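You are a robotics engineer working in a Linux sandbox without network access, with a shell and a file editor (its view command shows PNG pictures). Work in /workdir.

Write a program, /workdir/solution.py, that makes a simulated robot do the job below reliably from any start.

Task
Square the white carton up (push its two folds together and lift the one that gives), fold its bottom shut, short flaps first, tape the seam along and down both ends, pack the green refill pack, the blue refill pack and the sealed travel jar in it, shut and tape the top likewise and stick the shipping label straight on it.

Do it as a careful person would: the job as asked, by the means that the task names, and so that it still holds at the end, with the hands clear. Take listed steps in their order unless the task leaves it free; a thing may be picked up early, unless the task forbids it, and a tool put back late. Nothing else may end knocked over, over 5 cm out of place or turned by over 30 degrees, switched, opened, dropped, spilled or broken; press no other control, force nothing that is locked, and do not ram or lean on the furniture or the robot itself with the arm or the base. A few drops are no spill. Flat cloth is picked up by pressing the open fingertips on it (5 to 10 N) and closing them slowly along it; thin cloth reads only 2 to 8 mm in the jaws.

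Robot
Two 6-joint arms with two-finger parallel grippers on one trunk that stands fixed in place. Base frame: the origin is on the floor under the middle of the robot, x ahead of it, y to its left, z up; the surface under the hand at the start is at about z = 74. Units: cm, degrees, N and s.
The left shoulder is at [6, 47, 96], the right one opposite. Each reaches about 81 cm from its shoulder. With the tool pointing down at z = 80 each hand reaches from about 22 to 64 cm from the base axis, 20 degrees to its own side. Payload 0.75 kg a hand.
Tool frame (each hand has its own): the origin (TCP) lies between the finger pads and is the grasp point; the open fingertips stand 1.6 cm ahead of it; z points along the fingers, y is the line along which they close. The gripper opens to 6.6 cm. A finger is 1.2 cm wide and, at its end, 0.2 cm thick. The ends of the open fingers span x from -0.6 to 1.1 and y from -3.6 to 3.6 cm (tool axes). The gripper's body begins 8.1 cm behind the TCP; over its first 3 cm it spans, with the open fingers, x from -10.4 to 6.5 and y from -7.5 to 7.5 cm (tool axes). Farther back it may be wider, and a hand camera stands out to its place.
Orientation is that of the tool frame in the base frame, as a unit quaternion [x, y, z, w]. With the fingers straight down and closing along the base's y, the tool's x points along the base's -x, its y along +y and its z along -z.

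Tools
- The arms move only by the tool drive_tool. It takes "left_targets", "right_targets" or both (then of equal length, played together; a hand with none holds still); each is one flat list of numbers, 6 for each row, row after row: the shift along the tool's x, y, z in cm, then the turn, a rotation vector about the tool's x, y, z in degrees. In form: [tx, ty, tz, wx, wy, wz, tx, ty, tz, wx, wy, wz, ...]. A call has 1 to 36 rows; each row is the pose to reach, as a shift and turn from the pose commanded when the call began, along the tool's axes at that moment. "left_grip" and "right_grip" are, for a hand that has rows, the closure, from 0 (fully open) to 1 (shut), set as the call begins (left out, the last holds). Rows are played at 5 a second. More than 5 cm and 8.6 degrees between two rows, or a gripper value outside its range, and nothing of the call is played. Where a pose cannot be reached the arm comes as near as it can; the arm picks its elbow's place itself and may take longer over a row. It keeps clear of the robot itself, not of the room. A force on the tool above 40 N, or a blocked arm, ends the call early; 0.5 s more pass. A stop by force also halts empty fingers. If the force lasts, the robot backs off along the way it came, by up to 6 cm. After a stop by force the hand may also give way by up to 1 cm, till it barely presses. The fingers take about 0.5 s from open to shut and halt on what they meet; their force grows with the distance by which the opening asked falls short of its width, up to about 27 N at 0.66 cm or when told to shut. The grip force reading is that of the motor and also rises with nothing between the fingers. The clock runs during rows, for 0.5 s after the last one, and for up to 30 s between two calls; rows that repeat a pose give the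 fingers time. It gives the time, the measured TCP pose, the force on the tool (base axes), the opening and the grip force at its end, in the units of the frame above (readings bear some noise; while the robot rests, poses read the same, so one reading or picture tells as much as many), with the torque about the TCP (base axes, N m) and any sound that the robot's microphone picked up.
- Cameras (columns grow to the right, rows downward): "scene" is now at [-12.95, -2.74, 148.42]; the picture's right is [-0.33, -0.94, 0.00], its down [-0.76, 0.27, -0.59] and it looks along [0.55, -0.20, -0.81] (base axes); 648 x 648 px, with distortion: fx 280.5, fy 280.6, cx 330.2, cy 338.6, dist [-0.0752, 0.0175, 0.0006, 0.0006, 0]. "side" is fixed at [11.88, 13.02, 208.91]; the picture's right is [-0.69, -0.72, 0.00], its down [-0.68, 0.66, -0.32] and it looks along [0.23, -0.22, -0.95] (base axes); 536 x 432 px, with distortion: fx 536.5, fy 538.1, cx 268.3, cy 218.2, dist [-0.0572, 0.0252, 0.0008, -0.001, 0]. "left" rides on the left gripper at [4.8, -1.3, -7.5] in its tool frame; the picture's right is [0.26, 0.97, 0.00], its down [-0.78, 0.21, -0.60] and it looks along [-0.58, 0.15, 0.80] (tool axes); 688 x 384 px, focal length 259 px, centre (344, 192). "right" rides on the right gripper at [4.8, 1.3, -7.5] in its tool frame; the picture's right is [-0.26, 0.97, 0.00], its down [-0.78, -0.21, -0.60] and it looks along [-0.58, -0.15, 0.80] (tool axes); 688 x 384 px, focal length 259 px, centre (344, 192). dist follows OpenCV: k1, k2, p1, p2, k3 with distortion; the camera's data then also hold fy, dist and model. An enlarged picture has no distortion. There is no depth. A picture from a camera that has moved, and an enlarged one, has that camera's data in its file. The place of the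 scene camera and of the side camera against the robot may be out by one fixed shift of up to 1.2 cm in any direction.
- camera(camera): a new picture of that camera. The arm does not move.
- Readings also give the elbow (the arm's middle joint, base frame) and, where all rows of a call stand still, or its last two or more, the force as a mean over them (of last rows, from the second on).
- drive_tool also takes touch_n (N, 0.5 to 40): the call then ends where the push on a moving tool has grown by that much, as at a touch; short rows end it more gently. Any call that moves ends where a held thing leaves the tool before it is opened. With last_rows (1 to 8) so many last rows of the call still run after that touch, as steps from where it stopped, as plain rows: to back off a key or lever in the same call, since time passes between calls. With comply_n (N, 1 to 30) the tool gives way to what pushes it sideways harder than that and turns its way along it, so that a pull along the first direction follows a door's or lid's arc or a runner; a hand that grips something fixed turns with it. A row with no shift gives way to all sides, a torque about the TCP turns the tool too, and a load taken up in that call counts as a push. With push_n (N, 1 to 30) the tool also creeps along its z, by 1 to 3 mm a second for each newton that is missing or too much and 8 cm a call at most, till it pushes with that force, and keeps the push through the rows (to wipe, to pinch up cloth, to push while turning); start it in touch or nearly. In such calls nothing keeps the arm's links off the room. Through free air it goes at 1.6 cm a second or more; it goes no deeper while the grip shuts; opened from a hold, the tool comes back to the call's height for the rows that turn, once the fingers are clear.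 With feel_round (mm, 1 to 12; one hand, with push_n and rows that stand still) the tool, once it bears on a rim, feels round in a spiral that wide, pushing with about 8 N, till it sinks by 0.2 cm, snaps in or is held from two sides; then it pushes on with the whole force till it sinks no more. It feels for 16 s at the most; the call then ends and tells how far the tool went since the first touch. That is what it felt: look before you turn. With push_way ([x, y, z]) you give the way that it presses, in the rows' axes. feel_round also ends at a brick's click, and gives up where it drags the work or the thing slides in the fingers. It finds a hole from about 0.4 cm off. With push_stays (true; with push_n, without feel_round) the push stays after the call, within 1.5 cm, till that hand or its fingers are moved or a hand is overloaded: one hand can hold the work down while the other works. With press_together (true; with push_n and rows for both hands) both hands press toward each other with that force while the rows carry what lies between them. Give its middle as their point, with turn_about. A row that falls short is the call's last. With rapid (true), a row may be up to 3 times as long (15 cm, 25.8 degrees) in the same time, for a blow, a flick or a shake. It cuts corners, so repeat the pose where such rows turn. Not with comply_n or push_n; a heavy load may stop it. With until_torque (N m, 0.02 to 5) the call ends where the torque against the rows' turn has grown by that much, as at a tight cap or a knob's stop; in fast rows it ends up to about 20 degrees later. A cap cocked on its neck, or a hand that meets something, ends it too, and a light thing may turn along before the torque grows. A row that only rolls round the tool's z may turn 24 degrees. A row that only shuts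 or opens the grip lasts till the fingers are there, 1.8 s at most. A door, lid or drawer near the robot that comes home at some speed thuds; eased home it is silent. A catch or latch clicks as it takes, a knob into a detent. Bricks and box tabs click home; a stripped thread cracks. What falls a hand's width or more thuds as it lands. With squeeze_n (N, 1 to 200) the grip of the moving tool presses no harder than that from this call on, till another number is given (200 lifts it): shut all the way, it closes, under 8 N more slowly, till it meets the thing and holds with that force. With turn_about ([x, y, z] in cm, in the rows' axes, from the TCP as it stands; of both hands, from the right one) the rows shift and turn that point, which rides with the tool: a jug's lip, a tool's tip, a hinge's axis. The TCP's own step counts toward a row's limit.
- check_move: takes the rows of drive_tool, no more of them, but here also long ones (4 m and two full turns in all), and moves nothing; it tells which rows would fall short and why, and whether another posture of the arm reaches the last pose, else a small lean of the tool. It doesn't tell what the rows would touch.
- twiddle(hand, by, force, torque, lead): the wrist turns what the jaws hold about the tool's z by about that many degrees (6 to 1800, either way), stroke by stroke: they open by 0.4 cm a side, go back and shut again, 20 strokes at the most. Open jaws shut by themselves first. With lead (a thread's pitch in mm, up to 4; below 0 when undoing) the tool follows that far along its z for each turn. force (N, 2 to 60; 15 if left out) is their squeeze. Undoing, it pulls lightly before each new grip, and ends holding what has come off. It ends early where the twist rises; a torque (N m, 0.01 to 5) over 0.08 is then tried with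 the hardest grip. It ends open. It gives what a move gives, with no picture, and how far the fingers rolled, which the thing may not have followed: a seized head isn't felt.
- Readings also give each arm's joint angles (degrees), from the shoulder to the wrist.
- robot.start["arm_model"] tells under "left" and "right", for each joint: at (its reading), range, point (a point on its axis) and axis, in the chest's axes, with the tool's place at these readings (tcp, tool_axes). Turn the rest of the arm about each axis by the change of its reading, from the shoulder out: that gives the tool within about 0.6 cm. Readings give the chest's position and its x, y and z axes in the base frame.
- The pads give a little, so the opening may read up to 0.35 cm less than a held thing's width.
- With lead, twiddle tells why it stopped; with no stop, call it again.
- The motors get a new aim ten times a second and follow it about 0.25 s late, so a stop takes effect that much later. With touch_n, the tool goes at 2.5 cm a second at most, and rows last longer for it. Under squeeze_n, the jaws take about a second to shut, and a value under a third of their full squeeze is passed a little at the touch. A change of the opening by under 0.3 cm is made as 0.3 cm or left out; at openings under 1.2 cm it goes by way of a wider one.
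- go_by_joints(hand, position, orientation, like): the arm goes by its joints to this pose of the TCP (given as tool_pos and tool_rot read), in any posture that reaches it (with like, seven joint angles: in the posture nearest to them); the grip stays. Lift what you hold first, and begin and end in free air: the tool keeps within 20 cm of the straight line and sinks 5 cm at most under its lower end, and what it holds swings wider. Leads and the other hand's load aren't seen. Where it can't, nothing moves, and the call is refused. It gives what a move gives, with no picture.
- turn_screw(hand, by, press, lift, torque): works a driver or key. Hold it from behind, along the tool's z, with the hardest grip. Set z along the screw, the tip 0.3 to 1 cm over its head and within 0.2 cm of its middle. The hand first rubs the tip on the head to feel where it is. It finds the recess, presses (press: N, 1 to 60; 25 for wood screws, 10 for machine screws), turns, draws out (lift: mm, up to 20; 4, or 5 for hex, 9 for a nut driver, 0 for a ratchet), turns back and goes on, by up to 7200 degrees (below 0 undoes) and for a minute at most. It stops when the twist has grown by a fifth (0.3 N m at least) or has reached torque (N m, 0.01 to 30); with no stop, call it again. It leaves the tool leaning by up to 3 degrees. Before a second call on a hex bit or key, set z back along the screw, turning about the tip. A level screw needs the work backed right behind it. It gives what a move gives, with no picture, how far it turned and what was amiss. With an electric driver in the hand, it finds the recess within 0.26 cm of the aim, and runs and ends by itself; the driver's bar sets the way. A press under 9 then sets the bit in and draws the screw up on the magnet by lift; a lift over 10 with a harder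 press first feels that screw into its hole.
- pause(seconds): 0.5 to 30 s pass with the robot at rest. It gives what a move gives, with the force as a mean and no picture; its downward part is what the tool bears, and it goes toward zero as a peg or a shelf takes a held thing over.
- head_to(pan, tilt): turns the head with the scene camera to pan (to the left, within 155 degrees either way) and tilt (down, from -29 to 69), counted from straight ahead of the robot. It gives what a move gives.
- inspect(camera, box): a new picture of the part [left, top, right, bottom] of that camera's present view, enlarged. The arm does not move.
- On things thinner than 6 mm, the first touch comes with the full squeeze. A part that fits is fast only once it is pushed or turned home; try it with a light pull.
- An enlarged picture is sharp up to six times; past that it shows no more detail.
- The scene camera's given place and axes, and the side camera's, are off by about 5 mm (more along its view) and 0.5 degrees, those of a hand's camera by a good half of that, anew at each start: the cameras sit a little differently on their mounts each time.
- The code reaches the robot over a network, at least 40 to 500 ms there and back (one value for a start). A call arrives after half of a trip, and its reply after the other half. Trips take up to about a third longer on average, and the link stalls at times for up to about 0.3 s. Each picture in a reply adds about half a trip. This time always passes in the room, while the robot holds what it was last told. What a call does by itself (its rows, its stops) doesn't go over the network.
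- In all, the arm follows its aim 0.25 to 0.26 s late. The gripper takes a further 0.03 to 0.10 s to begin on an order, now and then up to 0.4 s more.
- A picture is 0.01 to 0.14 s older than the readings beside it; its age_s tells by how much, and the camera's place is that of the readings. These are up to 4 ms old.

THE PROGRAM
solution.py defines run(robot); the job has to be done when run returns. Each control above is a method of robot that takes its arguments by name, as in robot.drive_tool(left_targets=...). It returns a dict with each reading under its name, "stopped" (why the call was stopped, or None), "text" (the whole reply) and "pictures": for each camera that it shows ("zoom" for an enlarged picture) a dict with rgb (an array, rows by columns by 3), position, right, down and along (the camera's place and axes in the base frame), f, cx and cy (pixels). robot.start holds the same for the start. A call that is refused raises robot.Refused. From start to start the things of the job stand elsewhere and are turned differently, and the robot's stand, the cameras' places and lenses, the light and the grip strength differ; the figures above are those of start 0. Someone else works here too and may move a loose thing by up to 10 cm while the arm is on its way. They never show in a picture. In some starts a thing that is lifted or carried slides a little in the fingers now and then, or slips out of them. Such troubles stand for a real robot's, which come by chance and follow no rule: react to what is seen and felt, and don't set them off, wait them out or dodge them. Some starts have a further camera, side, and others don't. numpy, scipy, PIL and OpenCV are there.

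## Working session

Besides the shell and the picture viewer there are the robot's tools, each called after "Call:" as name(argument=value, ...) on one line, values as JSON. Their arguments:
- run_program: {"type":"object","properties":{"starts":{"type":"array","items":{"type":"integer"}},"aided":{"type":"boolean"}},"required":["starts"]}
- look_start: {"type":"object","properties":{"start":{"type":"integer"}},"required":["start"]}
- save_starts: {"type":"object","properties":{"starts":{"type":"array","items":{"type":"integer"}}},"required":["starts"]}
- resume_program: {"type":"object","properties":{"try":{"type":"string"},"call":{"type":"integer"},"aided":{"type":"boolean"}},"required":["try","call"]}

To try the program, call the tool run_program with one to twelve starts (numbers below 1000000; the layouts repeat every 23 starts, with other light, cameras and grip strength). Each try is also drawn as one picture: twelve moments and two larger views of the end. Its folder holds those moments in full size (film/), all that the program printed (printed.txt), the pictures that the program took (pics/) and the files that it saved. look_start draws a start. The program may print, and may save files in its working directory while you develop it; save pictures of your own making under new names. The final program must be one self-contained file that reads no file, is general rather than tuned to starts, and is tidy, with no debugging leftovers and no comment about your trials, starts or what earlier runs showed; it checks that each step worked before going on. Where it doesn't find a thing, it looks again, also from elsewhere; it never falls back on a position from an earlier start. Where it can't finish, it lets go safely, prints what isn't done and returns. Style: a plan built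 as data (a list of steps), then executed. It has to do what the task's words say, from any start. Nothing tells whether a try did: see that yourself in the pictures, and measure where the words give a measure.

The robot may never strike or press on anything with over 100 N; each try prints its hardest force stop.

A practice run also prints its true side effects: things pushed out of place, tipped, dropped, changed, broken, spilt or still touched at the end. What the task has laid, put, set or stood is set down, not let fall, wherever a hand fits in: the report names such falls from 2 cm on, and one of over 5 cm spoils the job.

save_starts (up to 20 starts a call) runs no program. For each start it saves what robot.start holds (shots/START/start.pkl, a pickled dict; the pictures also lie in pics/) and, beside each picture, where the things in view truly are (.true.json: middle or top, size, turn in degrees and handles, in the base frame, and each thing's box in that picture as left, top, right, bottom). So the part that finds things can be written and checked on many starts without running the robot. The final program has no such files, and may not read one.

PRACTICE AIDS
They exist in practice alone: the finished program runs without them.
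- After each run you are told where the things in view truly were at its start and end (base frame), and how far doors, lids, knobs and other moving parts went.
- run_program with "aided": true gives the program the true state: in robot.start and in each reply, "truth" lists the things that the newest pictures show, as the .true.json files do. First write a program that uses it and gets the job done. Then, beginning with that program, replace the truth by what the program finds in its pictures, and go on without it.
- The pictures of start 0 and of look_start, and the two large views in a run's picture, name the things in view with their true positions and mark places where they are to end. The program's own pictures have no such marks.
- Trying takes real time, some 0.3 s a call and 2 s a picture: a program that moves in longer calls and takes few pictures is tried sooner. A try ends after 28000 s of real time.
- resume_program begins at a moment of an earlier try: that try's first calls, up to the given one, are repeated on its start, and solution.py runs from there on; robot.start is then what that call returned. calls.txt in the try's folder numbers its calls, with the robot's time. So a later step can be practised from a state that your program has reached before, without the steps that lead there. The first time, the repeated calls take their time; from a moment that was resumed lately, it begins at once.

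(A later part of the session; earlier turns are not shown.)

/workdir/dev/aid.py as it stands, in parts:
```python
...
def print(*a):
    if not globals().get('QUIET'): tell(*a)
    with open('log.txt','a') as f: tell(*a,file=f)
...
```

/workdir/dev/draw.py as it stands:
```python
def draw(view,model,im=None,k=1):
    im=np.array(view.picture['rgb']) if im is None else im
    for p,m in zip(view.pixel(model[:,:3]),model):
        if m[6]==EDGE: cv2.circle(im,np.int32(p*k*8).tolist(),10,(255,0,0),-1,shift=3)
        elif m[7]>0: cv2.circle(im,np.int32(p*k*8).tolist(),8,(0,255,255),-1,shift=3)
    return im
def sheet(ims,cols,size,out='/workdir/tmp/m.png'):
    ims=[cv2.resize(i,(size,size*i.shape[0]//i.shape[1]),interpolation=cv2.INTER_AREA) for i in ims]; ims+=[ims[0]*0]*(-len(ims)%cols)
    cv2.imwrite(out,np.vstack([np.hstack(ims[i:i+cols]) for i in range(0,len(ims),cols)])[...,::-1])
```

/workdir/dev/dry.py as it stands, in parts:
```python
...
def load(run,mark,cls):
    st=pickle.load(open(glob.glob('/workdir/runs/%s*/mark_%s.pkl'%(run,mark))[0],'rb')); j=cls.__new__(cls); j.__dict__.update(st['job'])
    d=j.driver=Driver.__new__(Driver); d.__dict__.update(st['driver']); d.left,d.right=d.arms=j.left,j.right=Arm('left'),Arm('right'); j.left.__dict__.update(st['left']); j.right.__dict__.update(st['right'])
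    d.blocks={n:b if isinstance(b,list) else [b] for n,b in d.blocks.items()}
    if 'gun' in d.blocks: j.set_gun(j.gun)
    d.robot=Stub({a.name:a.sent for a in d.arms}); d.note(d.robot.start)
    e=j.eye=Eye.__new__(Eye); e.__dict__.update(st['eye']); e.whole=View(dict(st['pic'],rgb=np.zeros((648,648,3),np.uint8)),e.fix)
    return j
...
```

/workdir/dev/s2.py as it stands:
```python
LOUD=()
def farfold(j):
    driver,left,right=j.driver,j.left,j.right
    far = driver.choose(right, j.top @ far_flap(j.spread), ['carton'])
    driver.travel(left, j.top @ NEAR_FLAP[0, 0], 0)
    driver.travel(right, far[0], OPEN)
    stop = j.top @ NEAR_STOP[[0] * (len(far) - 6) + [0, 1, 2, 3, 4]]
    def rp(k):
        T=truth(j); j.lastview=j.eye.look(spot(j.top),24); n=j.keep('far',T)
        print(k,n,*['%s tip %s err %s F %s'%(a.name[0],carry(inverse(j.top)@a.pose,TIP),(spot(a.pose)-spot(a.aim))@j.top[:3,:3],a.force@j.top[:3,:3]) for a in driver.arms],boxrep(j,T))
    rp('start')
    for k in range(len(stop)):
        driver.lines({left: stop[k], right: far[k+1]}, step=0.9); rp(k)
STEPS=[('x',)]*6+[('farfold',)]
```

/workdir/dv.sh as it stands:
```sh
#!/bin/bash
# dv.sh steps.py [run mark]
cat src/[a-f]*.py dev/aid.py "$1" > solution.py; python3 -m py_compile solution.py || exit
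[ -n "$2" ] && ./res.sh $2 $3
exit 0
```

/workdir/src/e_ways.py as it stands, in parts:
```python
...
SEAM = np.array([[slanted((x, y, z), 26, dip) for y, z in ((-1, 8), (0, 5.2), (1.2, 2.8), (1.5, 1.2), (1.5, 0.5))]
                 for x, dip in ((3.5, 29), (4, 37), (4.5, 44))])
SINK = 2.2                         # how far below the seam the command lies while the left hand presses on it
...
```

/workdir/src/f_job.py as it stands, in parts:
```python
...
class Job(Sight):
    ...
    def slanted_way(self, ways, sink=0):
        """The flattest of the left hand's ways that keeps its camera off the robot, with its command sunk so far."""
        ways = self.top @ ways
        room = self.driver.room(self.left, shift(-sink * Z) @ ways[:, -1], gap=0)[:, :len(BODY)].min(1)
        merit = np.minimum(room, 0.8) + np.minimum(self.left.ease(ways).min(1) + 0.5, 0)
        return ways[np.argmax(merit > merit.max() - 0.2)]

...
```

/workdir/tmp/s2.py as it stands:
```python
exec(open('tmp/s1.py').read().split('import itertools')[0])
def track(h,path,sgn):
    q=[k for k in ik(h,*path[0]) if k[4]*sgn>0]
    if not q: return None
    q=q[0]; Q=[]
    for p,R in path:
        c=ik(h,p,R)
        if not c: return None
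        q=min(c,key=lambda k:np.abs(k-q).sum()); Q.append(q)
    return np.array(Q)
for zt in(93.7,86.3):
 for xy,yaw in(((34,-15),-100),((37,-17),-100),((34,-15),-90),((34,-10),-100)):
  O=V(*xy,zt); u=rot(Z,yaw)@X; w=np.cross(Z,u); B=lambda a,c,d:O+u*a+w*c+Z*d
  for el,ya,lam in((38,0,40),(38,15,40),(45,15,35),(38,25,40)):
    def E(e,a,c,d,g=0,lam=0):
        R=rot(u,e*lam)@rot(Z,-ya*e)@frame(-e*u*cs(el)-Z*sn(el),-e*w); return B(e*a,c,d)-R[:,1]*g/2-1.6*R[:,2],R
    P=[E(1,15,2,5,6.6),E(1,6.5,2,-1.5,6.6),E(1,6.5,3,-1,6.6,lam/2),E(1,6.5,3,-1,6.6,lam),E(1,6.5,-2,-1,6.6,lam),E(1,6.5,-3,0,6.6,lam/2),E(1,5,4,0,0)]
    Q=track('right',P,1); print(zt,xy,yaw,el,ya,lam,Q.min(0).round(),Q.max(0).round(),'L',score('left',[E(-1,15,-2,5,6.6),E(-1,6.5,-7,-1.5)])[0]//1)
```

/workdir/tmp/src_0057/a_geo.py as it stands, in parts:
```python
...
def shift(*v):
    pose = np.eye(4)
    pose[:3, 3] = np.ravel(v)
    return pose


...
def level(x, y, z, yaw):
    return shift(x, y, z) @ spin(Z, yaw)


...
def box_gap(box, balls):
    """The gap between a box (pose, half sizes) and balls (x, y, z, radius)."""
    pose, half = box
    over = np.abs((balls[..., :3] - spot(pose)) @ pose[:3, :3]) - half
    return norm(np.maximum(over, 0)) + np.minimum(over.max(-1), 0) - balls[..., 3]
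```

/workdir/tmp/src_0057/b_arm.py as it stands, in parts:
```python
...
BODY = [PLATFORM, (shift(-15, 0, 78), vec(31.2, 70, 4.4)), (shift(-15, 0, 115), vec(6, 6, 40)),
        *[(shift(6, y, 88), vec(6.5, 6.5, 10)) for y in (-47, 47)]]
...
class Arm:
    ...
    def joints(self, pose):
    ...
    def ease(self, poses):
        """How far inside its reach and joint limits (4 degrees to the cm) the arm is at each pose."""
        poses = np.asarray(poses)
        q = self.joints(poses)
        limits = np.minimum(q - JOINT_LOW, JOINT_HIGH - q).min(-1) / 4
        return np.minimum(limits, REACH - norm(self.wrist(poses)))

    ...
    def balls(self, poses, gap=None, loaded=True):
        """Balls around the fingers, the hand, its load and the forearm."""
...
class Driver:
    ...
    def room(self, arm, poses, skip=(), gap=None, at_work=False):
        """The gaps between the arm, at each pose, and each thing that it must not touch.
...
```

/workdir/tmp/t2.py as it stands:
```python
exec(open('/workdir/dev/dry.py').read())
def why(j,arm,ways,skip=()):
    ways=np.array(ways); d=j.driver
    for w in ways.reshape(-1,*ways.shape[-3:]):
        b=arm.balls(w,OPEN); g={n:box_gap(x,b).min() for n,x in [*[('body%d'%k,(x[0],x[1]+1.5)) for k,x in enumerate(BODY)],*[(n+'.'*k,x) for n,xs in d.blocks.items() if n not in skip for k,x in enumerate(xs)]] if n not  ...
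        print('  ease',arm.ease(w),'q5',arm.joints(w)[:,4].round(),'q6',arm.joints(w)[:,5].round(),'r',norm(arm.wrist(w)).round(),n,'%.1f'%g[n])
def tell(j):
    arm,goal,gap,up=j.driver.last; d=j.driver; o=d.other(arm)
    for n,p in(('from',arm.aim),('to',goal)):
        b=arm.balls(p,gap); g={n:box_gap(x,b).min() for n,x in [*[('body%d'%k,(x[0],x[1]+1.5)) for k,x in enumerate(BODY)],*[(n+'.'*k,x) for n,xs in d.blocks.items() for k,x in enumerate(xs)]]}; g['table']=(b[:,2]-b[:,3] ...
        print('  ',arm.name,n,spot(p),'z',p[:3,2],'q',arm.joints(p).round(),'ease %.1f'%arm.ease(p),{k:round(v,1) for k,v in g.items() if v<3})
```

```bash
cd /workdir; cat dev/dry.py | head -40; cat > tmp/t6.py <<'EOF'
exec(open('/workdir/tmp/t2.py').read())
j=load('155_start1206',20,Dry)
for top in (level(32.8,-13.3,86.3,-94),level(33,-12.7,86.3,-90),level(36.6,-12.9,86.3,-91)):
    j.top=top
    ways=j.top@SEAM
    for s in (0,SINK):
        print(s,j.driver.room(j.left, shift(-s * Z) @ ways[:, -1], gap=0)[:, :len(BODY)].round(1).tolist())
    print(j.left.ease(ways).min(1))
    w=j.slanted_way(SEAM,SINK); print('chosen',[np.allclose(w,x) for x in ways]); 
    b=j.left.balls(w[-1],0); g=box_gap(BODY[0],b); print(b[np.argsort(g)[:3]],np.sort(g)[:3], j.left.joints(w[-1]))
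print(j.edge)
EOF
python3 tmp/t6.py; grep -l "meet the robot" runs/15[0-6]*/log.txt; grep -l "arm was blocked" runs/15[0-6]*/log.txt
```

```text
import glob,pickle,sys,time,traceback
src=''.join(open(f).read() for f in sorted(glob.glob('/workdir/src/[a-f]*.py'))); exec(compile(src,'/workdir/tmp/all.py','exec')); open('/workdir/tmp/all.py','w').write(src)
exec(open('/workdir/dev/draw.py').read())
np.set_printoptions(precision=1,suppress=True,linewidth=170)
def P(T): return '(%.1f %.1f %.1f y%.0f)'%(*spot(T),heading(T))
class Stub:
    def __init__(s,poses):
        s.p=dict(poses); s.w={'left':6.6,'right':6.6}; s.t=0; s.hold={'left':0,'right':0}; s.start=s.reply(); s.n=0
    def reply(s):
        r=dict(stopped=None,text='heard: rip',time=s.t)
        for h,p in s.p.items():
            r[h+'_tool_pos']=spot(p); r[h+'_tool_rot']=Rotation.from_matrix(p[:3,:3]).as_quat(); r[h+'_width']=s.w[h]; r[h+'_contact_force']=[0,0,0]; r[h+'_joint angles']=[0]*7
        return r
    def drive_tool(s,**k):
        s.n+=1
        for h in s.p:
            if h+'_targets' in k:
                rows=np.reshape(k[h+'_targets'],(-1,6)); T=[np.eye(4)]+[screw(r[:3],r[3:]) for r in rows]
                assert len(rows)<=36
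                assert max(strides(a,b,5,8.6) for a,b in zip(T,T[1:]))<=1,'row too long'
                s.p[h]=s.p[h]@T[-1]; n=len(rows)
            if h+'_grip' in k: s.w[h]=max(6.6*(1-k[h+'_grip']),s.hold[h])
        s.t+=n*.2+.7; return s.reply()
    def go_by_joints(s,**k): return s.reply()
    def pause(s,**k): return s.reply()
def load(run,mark,cls):
    st=pickle.load(open(glob.glob('/workdir/runs/%s*/mark_%s.pkl'%(run,mark))[0],'rb')); j=cls.__new__(cls); j.__dict__.update(st['job'])
    d=j.driver=Driver.__new__(Driver); d.__dict__.update(st['driver']); d.left,d.right=d.arms=j.left,j.right=Arm('left'),Arm('right'); j.left.__dict__.update(st['left']); j.right.__dict__.update(st['right'])
    d.blocks={n:b if isinstance(b,list) else [b] for n,b in d.blocks.items()}
    if 'gun' in d.blocks: j.set_gun(j.gun)
    d.robot=Stub({a.name:a.sent for a in d.arms}); d.note(d.robot.start)
    e=j.eye=Eye.__new__(Eye); e.__dict__.update(st['eye']); e.whole=View(dict(st['pic'],rgb=np.zeros((648,648,3),np.uint8)),e.fix)
    return j
class Dry(Job):
    def see_item(j,*a): return False
    def see_item_from(j,*a): return True
    def see_gun(j,*a): j.set_gun(j.gun)
    def see_gun_from(j,*a): return True
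    def release_gun(j,p): j.driver.robot.hold['right']=0; Job.release_gun(j,p)
    def shot(j,*a): pass
0 [[1.0, 0.6, 17.8, 21.7, 17.8], [2.5, 2.4, 18.5, 21.2, 17.7], [4.1, 4.3, 19.1, 20.7, 17.5]]
2.2 [[0.3, -0.6, 17.8, 21.7, 17.8], [1.1, 0.7, 18.5, 21.2, 17.6], [2.5, 2.4, 19.1, 20.7, 17.5]]
[ 3.4  1.5 -0.5]
chosen [False, True, False]
[[ 19.9  -9.2  88.4   3.1]
 [ 21.5 -10.2  91.    1.8]
 [ 23.8 -17.9  92.8   2.6]] [ 4.   8.3 10.4] [-76.9  56.3  49.5  53.6  46.5 104.2]
0 [[0.9, 0.5, 17.6, 21.9, 17.8], [2.4, 2.4, 18.4, 21.4, 17.7], [4.1, 4.3, 19.0, 21.0, 17.5]]
2.2 [[0.2, -0.7, 17.7, 21.9, 17.8], [1.0, 0.7, 18.4, 21.4, 17.6], [2.5, 2.4, 19.0, 21.0, 17.5]]
[ 2.8  0.9 -0.9]
chosen [False, True, False]
[[ 19.8  -9.5  88.4   3.1]
 [ 21.5 -10.4  91.    1.8]
 [ 24.4 -17.9  92.8   2.6]] [ 3.9  8.3 10.8] [-77.1  57.3  47.4  53.8  50.3 102.1]
0 [[4.3, 3.5, 19.9, 23.6, 17.4], [5.3, 4.8, 20.5, 23.2, 17.2], [6.7, 6.4, 21.1, 22.9, 17.1]]
2.2 [[3.9, 2.8, 19.9, 23.6, 17.4], [4.4, 3.6, 20.5, 23.2, 17.2], [5.4, 4.9, 21.1, 22.9, 17.1]]
[ 2.2  0.3 -1.7]
chosen [True, False, False]
[[23.4 -9.  86.1  3.1]
 [24.7 -9.6 89.   1.8]
 [21.1 -7.8 97.   4. ]] [ 5.8  9.5 10.9] [-74.6  57.6  51.9  68.1  44.1  91.3]
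22.199999999999978
runs/154_start1176/log.txt
runs/154_start1179/log.txt
runs/154_start1182/log.txt
runs/154_start1186/log.txt
runs/154_start1190/log.txt
runs/154_start1191/log.txt
runs/154_start1194/log.txt
runs/155_start1196/log.txt
runs/155_start1200/log.txt
runs/155_start1203/log.txt
runs/155_start1204/log.txt
runs/155_start1206/log.txt
runs/155_start1210/log.txt
runs/155_start1216/log.txt
runs/155_start1206/log.txt
```

```bash
cd /workdir; for f in runs/15[45]*/log.txt; do awk -v F=$(basename $(dirname $f)) '/meet the robot/{a=a" | "substr($0,4,22) substr($0,index($0,"row"),8)} /^#|^TROUBLE/{if(a!=""){print F, $1,$2, a; a=""}}' $f; done; grep -h "meet the robot" runs/155*/log.txt | head -3; grep -n "robot's body" runs/155_start1206/*.txt | head
```

```text
154_start1176 #15 turn_over  | [442 drive_tool]  ["lerow 4 (r
154_start1179 TROUBLE 16  | [486 drive_tool]  ["rirow 34 (
154_start1179 TROUBLE 16  | [498 drive_tool]  ["rirow 34 (
154_start1182 #26 tape_right_wall  | [656 drive_tool]  ["rirow 5 (r
154_start1186 #26 tape_right_wall  | [736 drive_tool]  ["rirow 2 (r
154_start1190 #26 tape_right_wall  | [631 drive_tool]  ["rirow 1 (r
154_start1191 #26 tape_right_wall  | [648 drive_tool]  ["rirow 3 (r | [649 drive_tool]  ["rirow 1 (r
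154_start1194 #26 tape_right_wall  | [625 drive_tool]  ["rirow 2 (r | [626 drive_tool]  ["rirow 1 (r
155_start1196 #26 tape_right_wall  | [621 drive_tool]  ["rirow 2 (r | [622 drive_tool]  ["rirow 1 (r
155_start1200 #26 tape_right_wall  | [611 drive_tool]  ["rirow 3 (r
155_start1203 #15 turn_over  | [392 drive_tool]  ["lerow 7 (r
155_start1204 #26 tape_right_wall  | [702 drive_tool]  ["rirow 2 (r | [704 drive_tool]  ["rirow 1 (r | [705 drive_tool]  ["rirow 1 (r | [706 drive_tool]  ["rirow 1 (r
155_start1206 TROUBLE 21  | [534 drive_tool]  ["lerow 8 (r
155_start1210 #26 tape_right_wall  | [602 drive_tool]  ["rirow 1 (r
155_start1216 #26 tape_right_wall  | [617 drive_tool]  ["rirow 3 (r
   [621 drive_tool]  ["right hand out of reach, approached as far as the arm can: row 2 (row 2: the arm would meet the robot's body; ", 'heard: rip']
   [622 drive_tool]  ["right hand out of reach, approached as far as the arm can: row 1 (row 1: the arm would meet the robot's body; "]
   [611 drive_tool]  ["right hand out of reach, approached as far as the arm can: row 3 (row 3: the arm would meet the robot's body; "]
runs/155_start1206/log.txt:149:   [534 drive_tool]  ["left hand out of reach, approached as far as the arm can: row 8 (row 8: the arm would meet the robot's body; s"]
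```

```bash
cd /workdir; for s in 1204 1196; do awk '/^#25/{p=1} p{print} /^#26/{p=0}' runs/155_start$s/log.txt | cut -c1-210; done; grep -n "^70[0-9]\|^69[5-9]" runs/155_start1204/calls.txt | tr '\n' ';'
```

```text
#25 tape_top done: call 672 t=1333 cpu 16 margin 0.3 rss 362
   v137 held q 0.87 err [-0.2  1.  -0.6] grip [-24.1   3.7  -0.9] pitch 26 off 1.8 1.0 | roller [14.4  0.6  0.3] lean 44 tilt 5.0 yaw 2.2
   v138 taped (31.8 -12.1 86.3 y-96) q 0.83 10.5  || box [ 0.3 -0.2 -0. ] y-1 t0 btf=90 ftf=90
   v139 held q 0.86 err [ -0.7   0.8 -16.2] grip [-23.9   3.3   0.7] pitch -27 off 21.1 0.0 | roller [15.8 -0.7 12.8] lean 102 tilt 0.0 yaw -0.9
   v140 held q 0.85 err [ -1.1   1.  -16.4] grip [-23.9   3.3   0.7] pitch -27 off 20.6 1.2 | roller [15.6 -0.6 13.7] lean 105 tilt 0.8 yaw 0.4
   v141 held q 0.86 err [ -1.3   1.1 -16.7] grip [-24.    3.3   0.8] pitch -27 off 20.8 1.0 | roller [15.7 -0.9 14. ] lean 106 tilt 0.9 yaw 1.0
   [694 drive_tool]  ['heard: rip']
   [696 drive_tool]  ['heard: rip']
   v142 held q 0.85 err [-0.4  0.7 -0.2] grip [-24.    3.9  -0.7] pitch 26 off -3.1 0.2 | roller [13.3 -0.2 -2.3] lean 81 tilt 2.1 yaw 0.3
   v143 held q 0.85 err [-0.   1.  -0.6] grip [-23.9   3.9  -0.7] pitch 25 off -5.5 -1.2 | roller [13.4 -0.1 -3.1] lean 79 tilt 2.2 yaw 3.2
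   [702 drive_tool]  ["right hand out of reach, approached as far as the arm can: row 2 (row 2: the arm would meet the robot's body; "]
   v144 held q 0.86 err [ 0.   0.9 -0.6] grip [-23.9   4.   -0.6] pitch 24 off -5.7 -1.5 | roller [13.2 -0.1 -2.9] lean 82 tilt 3.1 yaw 3.4
   [704 drive_tool]  ["right hand out of reach, approached as far as the arm can: row 1 (row 1: the arm would meet the robot's body; "]
   [705 drive_tool]  ["right hand out of reach, approached as far as the arm can: row 1 (row 1: the arm would meet the robot's body; "]
   [706 drive_tool]  ["right hand out of reach, approached as far as the arm can: row 1 (row 1: the arm would meet the robot's body; "]
   [707 drive_tool]  ['heard: rip']
   [710 drive_tool]  ['heard: snap']
#26 tape_right_wall done: call 715 t=1414 cpu 8 margin 0.3 rss 365
#25 tape_top done: call 591 t=1217 cpu 12 margin 0.3 rss 367
   [599 drive_tool]  ['heard: rip']
   v121 held q 0.83 err [ 0.2  0.9 -0.2] grip [-24.    3.8  -0.2] pitch 24 off 4.6 1.7 | roller [11.3 -1.1  1.1] lean 50 tilt 1.9 yaw -1.9
   [602 drive_tool]  ['heard: rip']
   v122 taped (32.2 -11.9 86.3 y-94) q 0.79 10.5  || box [-0.2 -0.4 -0. ] y-0 t0 btf=91 ftf=91
   v123 held q 0.83 err [ 0.4  0.8 -0.5] grip [-24.1   3.9  -0.2] pitch 23 off -2.3 -0.5 | roller [15.  -0.8 -5. ] lean 78 tilt -1.9 yaw -0.1
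   v124 held q 0.82 err [ 0.3  0.9 -0.4] grip [-24.1   3.9  -0.2] pitch 23 off -2.5 -0.2 | roller [14.  -0.9 -2.1] lean 85 tilt 1.1 yaw -1.3
   [612 drive_tool]  ['heard: rip']
   [613 drive_tool]  ['heard: rip']
   v125 held q 0.82 err [ 0.4  0.8 -0.4] grip [-24.    3.8  -0.1] pitch 23 off -6.0 -1.2 | roller [12.9  0.1 -2.6] lean 81 tilt 0.9 yaw 1.0
   [616 drive_tool]  ['heard: rip']
   v126 held q 0.82 err [ 0.3  1.  -0.4] grip [-24.    3.7  -0.1] pitch 24 off -6.7 -1.2 | roller [12.9 -0.7 -2.1] lean 81 tilt 4.1 yaw 1.7
   [619 drive_tool]  ['heard: rip']
   v127 held q 0.84 err [ 0.4  0.9 -0.4] grip [-24.1   3.8  -0.2] pitch 23 off -6.9 -1.7 | roller [12.7 -0.9 -3.9] lean 83 tilt 2.0 yaw 3.0
   [621 drive_tool]  ["right hand out of reach, approached as far as the arm can: row 2 (row 2: the arm would meet the robot's body; ", 'heard: rip']
   [622 drive_tool]  ["right hand out of reach, approached as far as the arm can: row 1 (row 1: the arm would meet the robot's body; "]
   [626 drive_tool]  ['heard: snap']
#26 tape_right_wall done: call 631 t=1296 cpu 8 margin 0.3 rss 367
695:695 1377.7 s drive_tool;696:696 1380.1 s drive_tool;697:697 1380.2 s inspect;698:698 1382.7 s drive_tool;699:699 1384.1 s drive_tool;700:700 1384.2 s inspect;701:701 1386.4 s drive_tool;702:702 1387.4 s drive_tool;703:703 1387.5 s inspect;704:704 1389.3 s drive_tool;705:705 1390.1 s drive_tool;706:706 1390.9 s drive_tool;707:707 1394.3 s drive_tool;708:708 1397.1 s drive_tool;709:709 1399.5 s drive_tool;
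```

```bash
cd /workdir; for f in runs/15[45]*/log.txt; do echo $(basename $(dirname $f)) $(grep " wall " $f | awk '{print $3,$4}' | cut -c1,5-10 | tr '\n' ' '); done; cat src/d_model.py | sed -n 1,20p; grep -n "WALL_TAPE\|SEAM_TAPE" src/d_model.py
```

```text
154_start1176 l 5.5 rt 5.75 l 5.75 rt 5.75
154_start1179 l 6.0 rt 6.0
154_start1182 l 5.75 rt 6.25 l 4.0 rt 6.0
154_start1184 l 6.0 rt 6.75 l 5.75 rt 6.75
154_start1186 l 6.25 rt 6.75 l 6.0 rt 6.5
154_start1190 l 6.75 rt 5.5 l 6.5 rt 5.0
154_start1191 l 6.0 rt 7.25 l 6.0 rt 7.5
154_start1192 l 6.25 rt 6.0 l 6.25 rt 5.75
154_start1193 l 5.25 rt 5.75
154_start1194 l 6.25 rt 6.5 l 6.25 rt 6.25
155_start1196 l 5.75 rt 6.25 l 3.75 rt 6.0
155_start1198 l 5.5 rt 6.25 l 5.75 rt 5.75
155_start1200 l 5.75 rt 6.25 l 5.75 rt 6.25
155_start1202
155_start1203 l 5.75 rt 6.5 l 6.0 rt 6.25
155_start1204 l 5.75 rt 7.75 l 5.75 rt 7.25
155_start1206 l 5.5 rt 5.5 l 5.5 rt 5.25
155_start1210 l 5.5 rt 6.5 l 5.5 rt 6.25
155_start1216 l 5.25 rt 5.75 l 5.25 rt 5.75
155_start1218
# ---------------------------------------------------------------- the things

END, SIDE = 11.175, 7.675          # from the carton's middle to the middle of its end and side walls
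WALL, FLAP, CARD = 6.05, 7.6, 0.35  # half the walls' height, the flaps' length, the card's thickness
ON_FLAPS, ON_BOTTOM = TABLE + 2 * WALL + FLAP, TABLE + 2 * WALL + CARD / 2
GOODS = {'green pack': vec(5.75, 2.6, 2), 'blue pack': vec(5.75, 2.6, 2), 'jar': vec(2.8, 2.8, 5.1)}
FEEDER, LABEL = vec(6, 6, 3.7), vec(5.7, 3.8, 0)

# The gun's axes: x runs from the handle to the nose, y toward the roll; the origin is in the roller.
GUN_GRIP, GUN_HEIGHT, ROLLER = vec(-22.7, 3.8, 0), 2.9, 1.33
GUN_BALLS = np.array([(x, 3.8, 0, 2) for x in (-28.5, -25, -21.5, -18)] + [(0, 0, z, 1.4) for z in (-1.6, 1.6)]
                     + [(-10.55 + 2.8 * cos(a), 6.2 + 2.8 * sin(a), 0, 3.1) for a in range(0, 360, 60)] + [(-4, 2, 0, 3)])


def tube_balls(shears):
    """Balls along the rims of the lying carton, from the middle of the wall that it lies on."""
    return np.array([(x + up * 2 * SIDE * cos(shear), y, 0.5 + up * 2 * SIDE * sin(shear), 0.3)
                     for shear, x, y, up in product(shears, np.linspace(-END, END, 5), (-13.6, -7, 0, 7, 13.6),
                                                    (0, 0.33, 0.67, 1))])

53:SEAM_TAPE = patch(np.linspace(-10.5, 10.5, 22), np.linspace(-2.2, 2.2, 12), 0.2, TAN).reshape(22, 12, 8)
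54:WALL_TAPE = probes([[(END + 0.2, y, -z) for y in (-1, 0, 1)] for z in np.arange(0.5, 9, 0.25)], TAN)
```

```bash
cd /workdir; printf "UPTO=7\nLOUD=('shut_long_flaps',)\n" > dev/s2.py; ./dv.sh dev/s2.py 155_start1202 6; cat res.sh; cat dev/s1.py
```

```text
155_start1202 call 183
#!/bin/bash
# res.sh run mark [offset]: embed a saved state
python3 - "$1" "$2" "${3:-0}" <<'P'
import sys,base64,pickle,glob
f=glob.glob('/workdir/runs/%s*/mark_%s.pkl'%(sys.argv[1],sys.argv[2]))[0]; d=pickle.load(open(f,'rb')); d['n']+=int(sys.argv[3])
open('/workdir/solution.py','a').write('\nRESUME=%r\n'%base64.b64encode(pickle.dumps(d)).decode()); print(f.split('/')[-2],'call',d['n'])
P
LOUD=()
QUIET=1
```

Call:
resume_program(try="155_start1202", call=183, aided=true)

```text
start 1202: the program ran to its end; ended at 473 s after 37 calls; force stops 0; side effects: order box back bottom is still touched; order box front bottom is still touched; picture: runs/157_start1202/film.png
truly, at the start (base frame, cm): refill pack middle [32.7, -15.0, 76.0], turned -104.0 degrees; white carton inside top [48.2, -18.2, 81.8], turned -92.0 degrees; refill pack middle [31.2, -0.3, 76.0], turned -91.0 degrees; sealed travel jar middle [32.5, 17.5, 79.1], turned 90.0 degrees; shipping label middle [52.8, 2.6, 81.5], turned -59.0 degrees; label feeder middle [55.0, 3.9, 77.7], turned -59.0 degrees; white carton front bottom flap middle [43.7, -18.0, 74.2], turned to 0.0 degrees (shut 90.0, open 0.0); white carton back bottom flap middle [43.1, -33.0, 75.1], turned to 0.0 degrees (shut 90.0, open 0.0); white carton left bottom flap middle [44.3, -14.5, 74.8], turned to 0.0 degrees (shut 90.0, open 0.0); white carton back wall middle [53.0, -33.4, 75.1], turned to 178.0 degrees (shut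 90.0, open 0.0); white carton left wall middle [53.8, -14.9, 74.8], turned to 2.0 degrees (shut 90.0, open 0.0); white carton left top flap middle [63.3, -15.3, 74.8], turned to 0.0 degrees (shut 90.0, open 0.0); white carton front top flap middle [63.5, -18.9, 74.2], turned to 0.0 degrees (shut 90.0, open 0.0); white carton back top flap middle [62.9, -33.8, 75.1], turned to 0.0 degrees (shut 90.0, open 0.0)
truly, at the end (base frame, cm): white carton middle [25.4, -12.3, 87.6], turned -93.0 degrees; refill pack middle [34.6, 25.5, 76.0], turned -180.0 degrees; white carton inside top [33.0, -12.7, 93.1], turned -93.0 degrees; refill pack middle [47.7, 33.6, 76.0], turned 0.0 degrees; sealed travel jar middle [59.8, 33.7, 79.1], turned 90.0 degrees; shipping label middle [52.8, 2.6, 81.5], turned -59.0 degrees; white carton back bottom flap middle [36.8, -13.4, 93.6], turned to 90.9 degrees (shut 90.0, open 0.0); white carton right bottom flap middle [32.8, -20.6, 92.0], turned to 110.2 degrees (shut 90.0, open 0.0); white carton front bottom flap middle [29.2, -12.5, 93.8], turned to 88.9 degrees (shut 90.0, open 0.0); white carton back wall middle [40.7, -13.6, 87.6], turned to 92.4 degrees (shut 90.0, open 0.0); white carton left bottom flap middle [33.2, -5.5, 92.6], turned to 100.8 degrees (shut 90.0, open 0.0); white carton right wall middle [32.5, -24.1, 87.6], turned to 87.6 degrees (shut 90.0, open 0.0); white carton left wall middle [33.5, -1.8, 87.6], turned to 87.6 degrees (shut 90.0, open 0.0); white carton right top flap middle [32.5, -24.1, 78.1], turned to -0.0 degrees (shut 90.0, open 0.0); white carton back top flap middle [40.7, -13.6, 77.8], turned to 0.1 degrees (shut 90.0, open 0.0); white carton front top flap middle [25.6, -12.3, 77.8], turned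 to 3.1 degrees (shut 90.0, open 0.0)
truly, parts that move: white carton front bottom flap turns from 90 (shut) to 0 (open) degrees: 0 at the start, 0 to 90.6 on the way, 88.9 at the end; white carton back bottom flap turns from 90 (shut) to 0 (open) degrees: 0 at the start, -1.2 to 90.9 on the way, 90.9 at the end; white carton left bottom flap turns from 90 (shut) to 0 (open) degrees: 0 at the start, 0 to 112.5 on the way, 100.8 at the end; white carton back wall turns from 90 (shut) to 0 (open) degrees: 178 at the start, 92.4 to 178 on the way, 92.4 at the end; white carton left wall turns from 90 (shut) to 0 (open) degrees: 2 at the start, 2 to 87.6 on the way, 87.6 at the end; white carton left top flap turns from 90 (shut) to 0 (open) degrees: 0 at the start, 0 to 0 on the way, 0 at the end; white carton front top flap turns from 90 (shut) to 0 (open) degrees: 0 at the start, 0 to 3.6 on the way, 3.1 at the end; white carton back top flap turns from 90 (shut) to 0 (open) degrees: 0 at the start, -0.9 to 3.8 on the way, 0.1 at the end
13.   3.  -4.] q 0.48 true (33.6 -12.8 y-88) z 93.6 tilt 0 sh 87 bbf=-1 fbf=0 lbf=112 rbf=112
     [190] l tip [ 6.7 -8.9  2.1] err [ 0.6 -2.9 -0.2] F [-10.9  -5.    0. ] w 0.0 r tip [7.4 8.5 3.6] err [ 0.6  1.  -0.2] F [-8.4 19.   6.8] w 6.5 
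     [191] l tip [ 6.9 -9.   2.1] err [ 0.9 -3.7 -0.3] F [-18.1  -7.7   0.2] w 0.0 
     [192] l tip [ 7.2 -8.9  2. ] err [ 1.1 -4.4 -0.4] F [-19.2  -9.    0.1] w 0.0 
     [193] l tip [ 7.5 -8.8  2.1] err [ 1.4 -5.  -0.3] F [-18.9  -9.2   0.6] w 0.0 
     [194] l tip [ 7.4 -8.6  1.9] err [ 1.3 -3.9 -0.4] F [ 6.7 -4.8  1.9] w 0.0 r tip [7.4 6.5 1.9] err [0.6 0.9 0.3] F [-4.  11.3  7.9] w 6.5 
     [195] l tip [ 7.4 -8.6  2. ] err [ 1.3 -4.3 -0.4] F [-8.9 -7.2  0.3] w 0.0 
     [196] l tip [ 7.4 -8.6  2. ] err [ 1.3 -4.7 -0.4] F [-17.9  -9.6   0.2] w 0.0 
     [197] l tip [ 7.5 -8.5  2.2] err [ 1.5 -5.  -0.2] F [-18.2 -10.1  -0.3] w 0.0 
     [198] l tip [ 7.4 -8.1  2.1] err [ 1.3 -3.6 -0.3] F [15.  -3.7  3.4] w 0.0 r tip [ 7.3  5.3 -0.9] err [ 0.5  0.6 -0.2] F [-6.6 14.7  5.6] w 6.6 
     [199] r tip [ 7.3  5.1 -1.1] err [0.6 1.  0.4] F [-3.3 12.5 14.5] w 6.6 
     [200] l tip [  3.3 -11.6   5.5] err [ 0.3 -0.1 -1.7] F [17.6  1.3 -1.6] w 0.0 
   v21 top (32.9 -13.0 93.7 y-94) sh 90 [108. 113.   3.  91.] q 0.53 true (33.2 -12.9 y-92) z 93.6 tilt 0 sh 87 bbf=90 fbf=1 lbf=103 rbf=105
     [204] l tip [ 2.9 -9.1  5.5] err [-0.1 -0.1 -1.2] F [13.2  1.1 -0.1] w 0.0 
     [206] l tip [ 3.2 -2.2  0.6] err [ 0.2 -0.2  1.4] F [ 3.1 -0.   8.4] w 0.0 
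     [207] l tip [ 3.5 -0.8  7.7] err [-0.   0.2 -0.3] F [-15.7  -2.8  -1.8] w 0.0 
   v22 top (32.9 -13.1 93.7 y-93) sh 90 [108. 113.  42.  91.] q 0.59 true (33.1 -12.9 y-92) z 93.6 tilt 0 sh 88 bbf=90 fbf=47 lbf=100 rbf=105
     [211] l tip [ 3.5 -0.9  7.7] err [-0.   0.2 -0.3] F [-19.3  -3.9  -1.4] w 0.0 
     [212] l tip [ 3.5 -1.   7.9] err [-0.1  0.2 -0.4] F [-13.2  -2.   -2.6] w 0.0 
     [213] l tip [3.5 1.6 1.9] err [-0.   0.3  1. ] F [3.4 0.7 6.2] w 0.0 
     [214] l tip [3.6 1.7 0.6] err [0.1 0.4 0.4] F [ 8.7  1.8 15.2] w 0.0 
     [215] r tip [9.4 4.7 6.7] err [-0.1  0.  -1.9] F [-0.3  0.4 -5.5] w 6.6 
     [216] r tip [57.9 -7.8 12.9] err [0.4 0.2 0.2] F [6.2 5.  5.7] w 6.6 
   v23 top (32.7 -13.1 93.7 y-94) sh 90 [108. 113.  88.  91.] q 0.60 true (33.0 -12.9 y-93) z 93.6 tilt 0 sh 88 bbf=90 fbf=88 lbf=100 rbf=110
#7 shut_long_flaps done: call 220 t=471 cpu 7 margin 0.9 rss 333
The carton is packed, taped and labelled.
end 220 The carton is packed, taped and labelled.
```

```bash
cd /workdir; ./dv.sh dev/s1.py; df -h /workdir | tail -1; du -sh runs
```

```text
/dev/vda        252G   13G   70G  15% /
11G	runs
```

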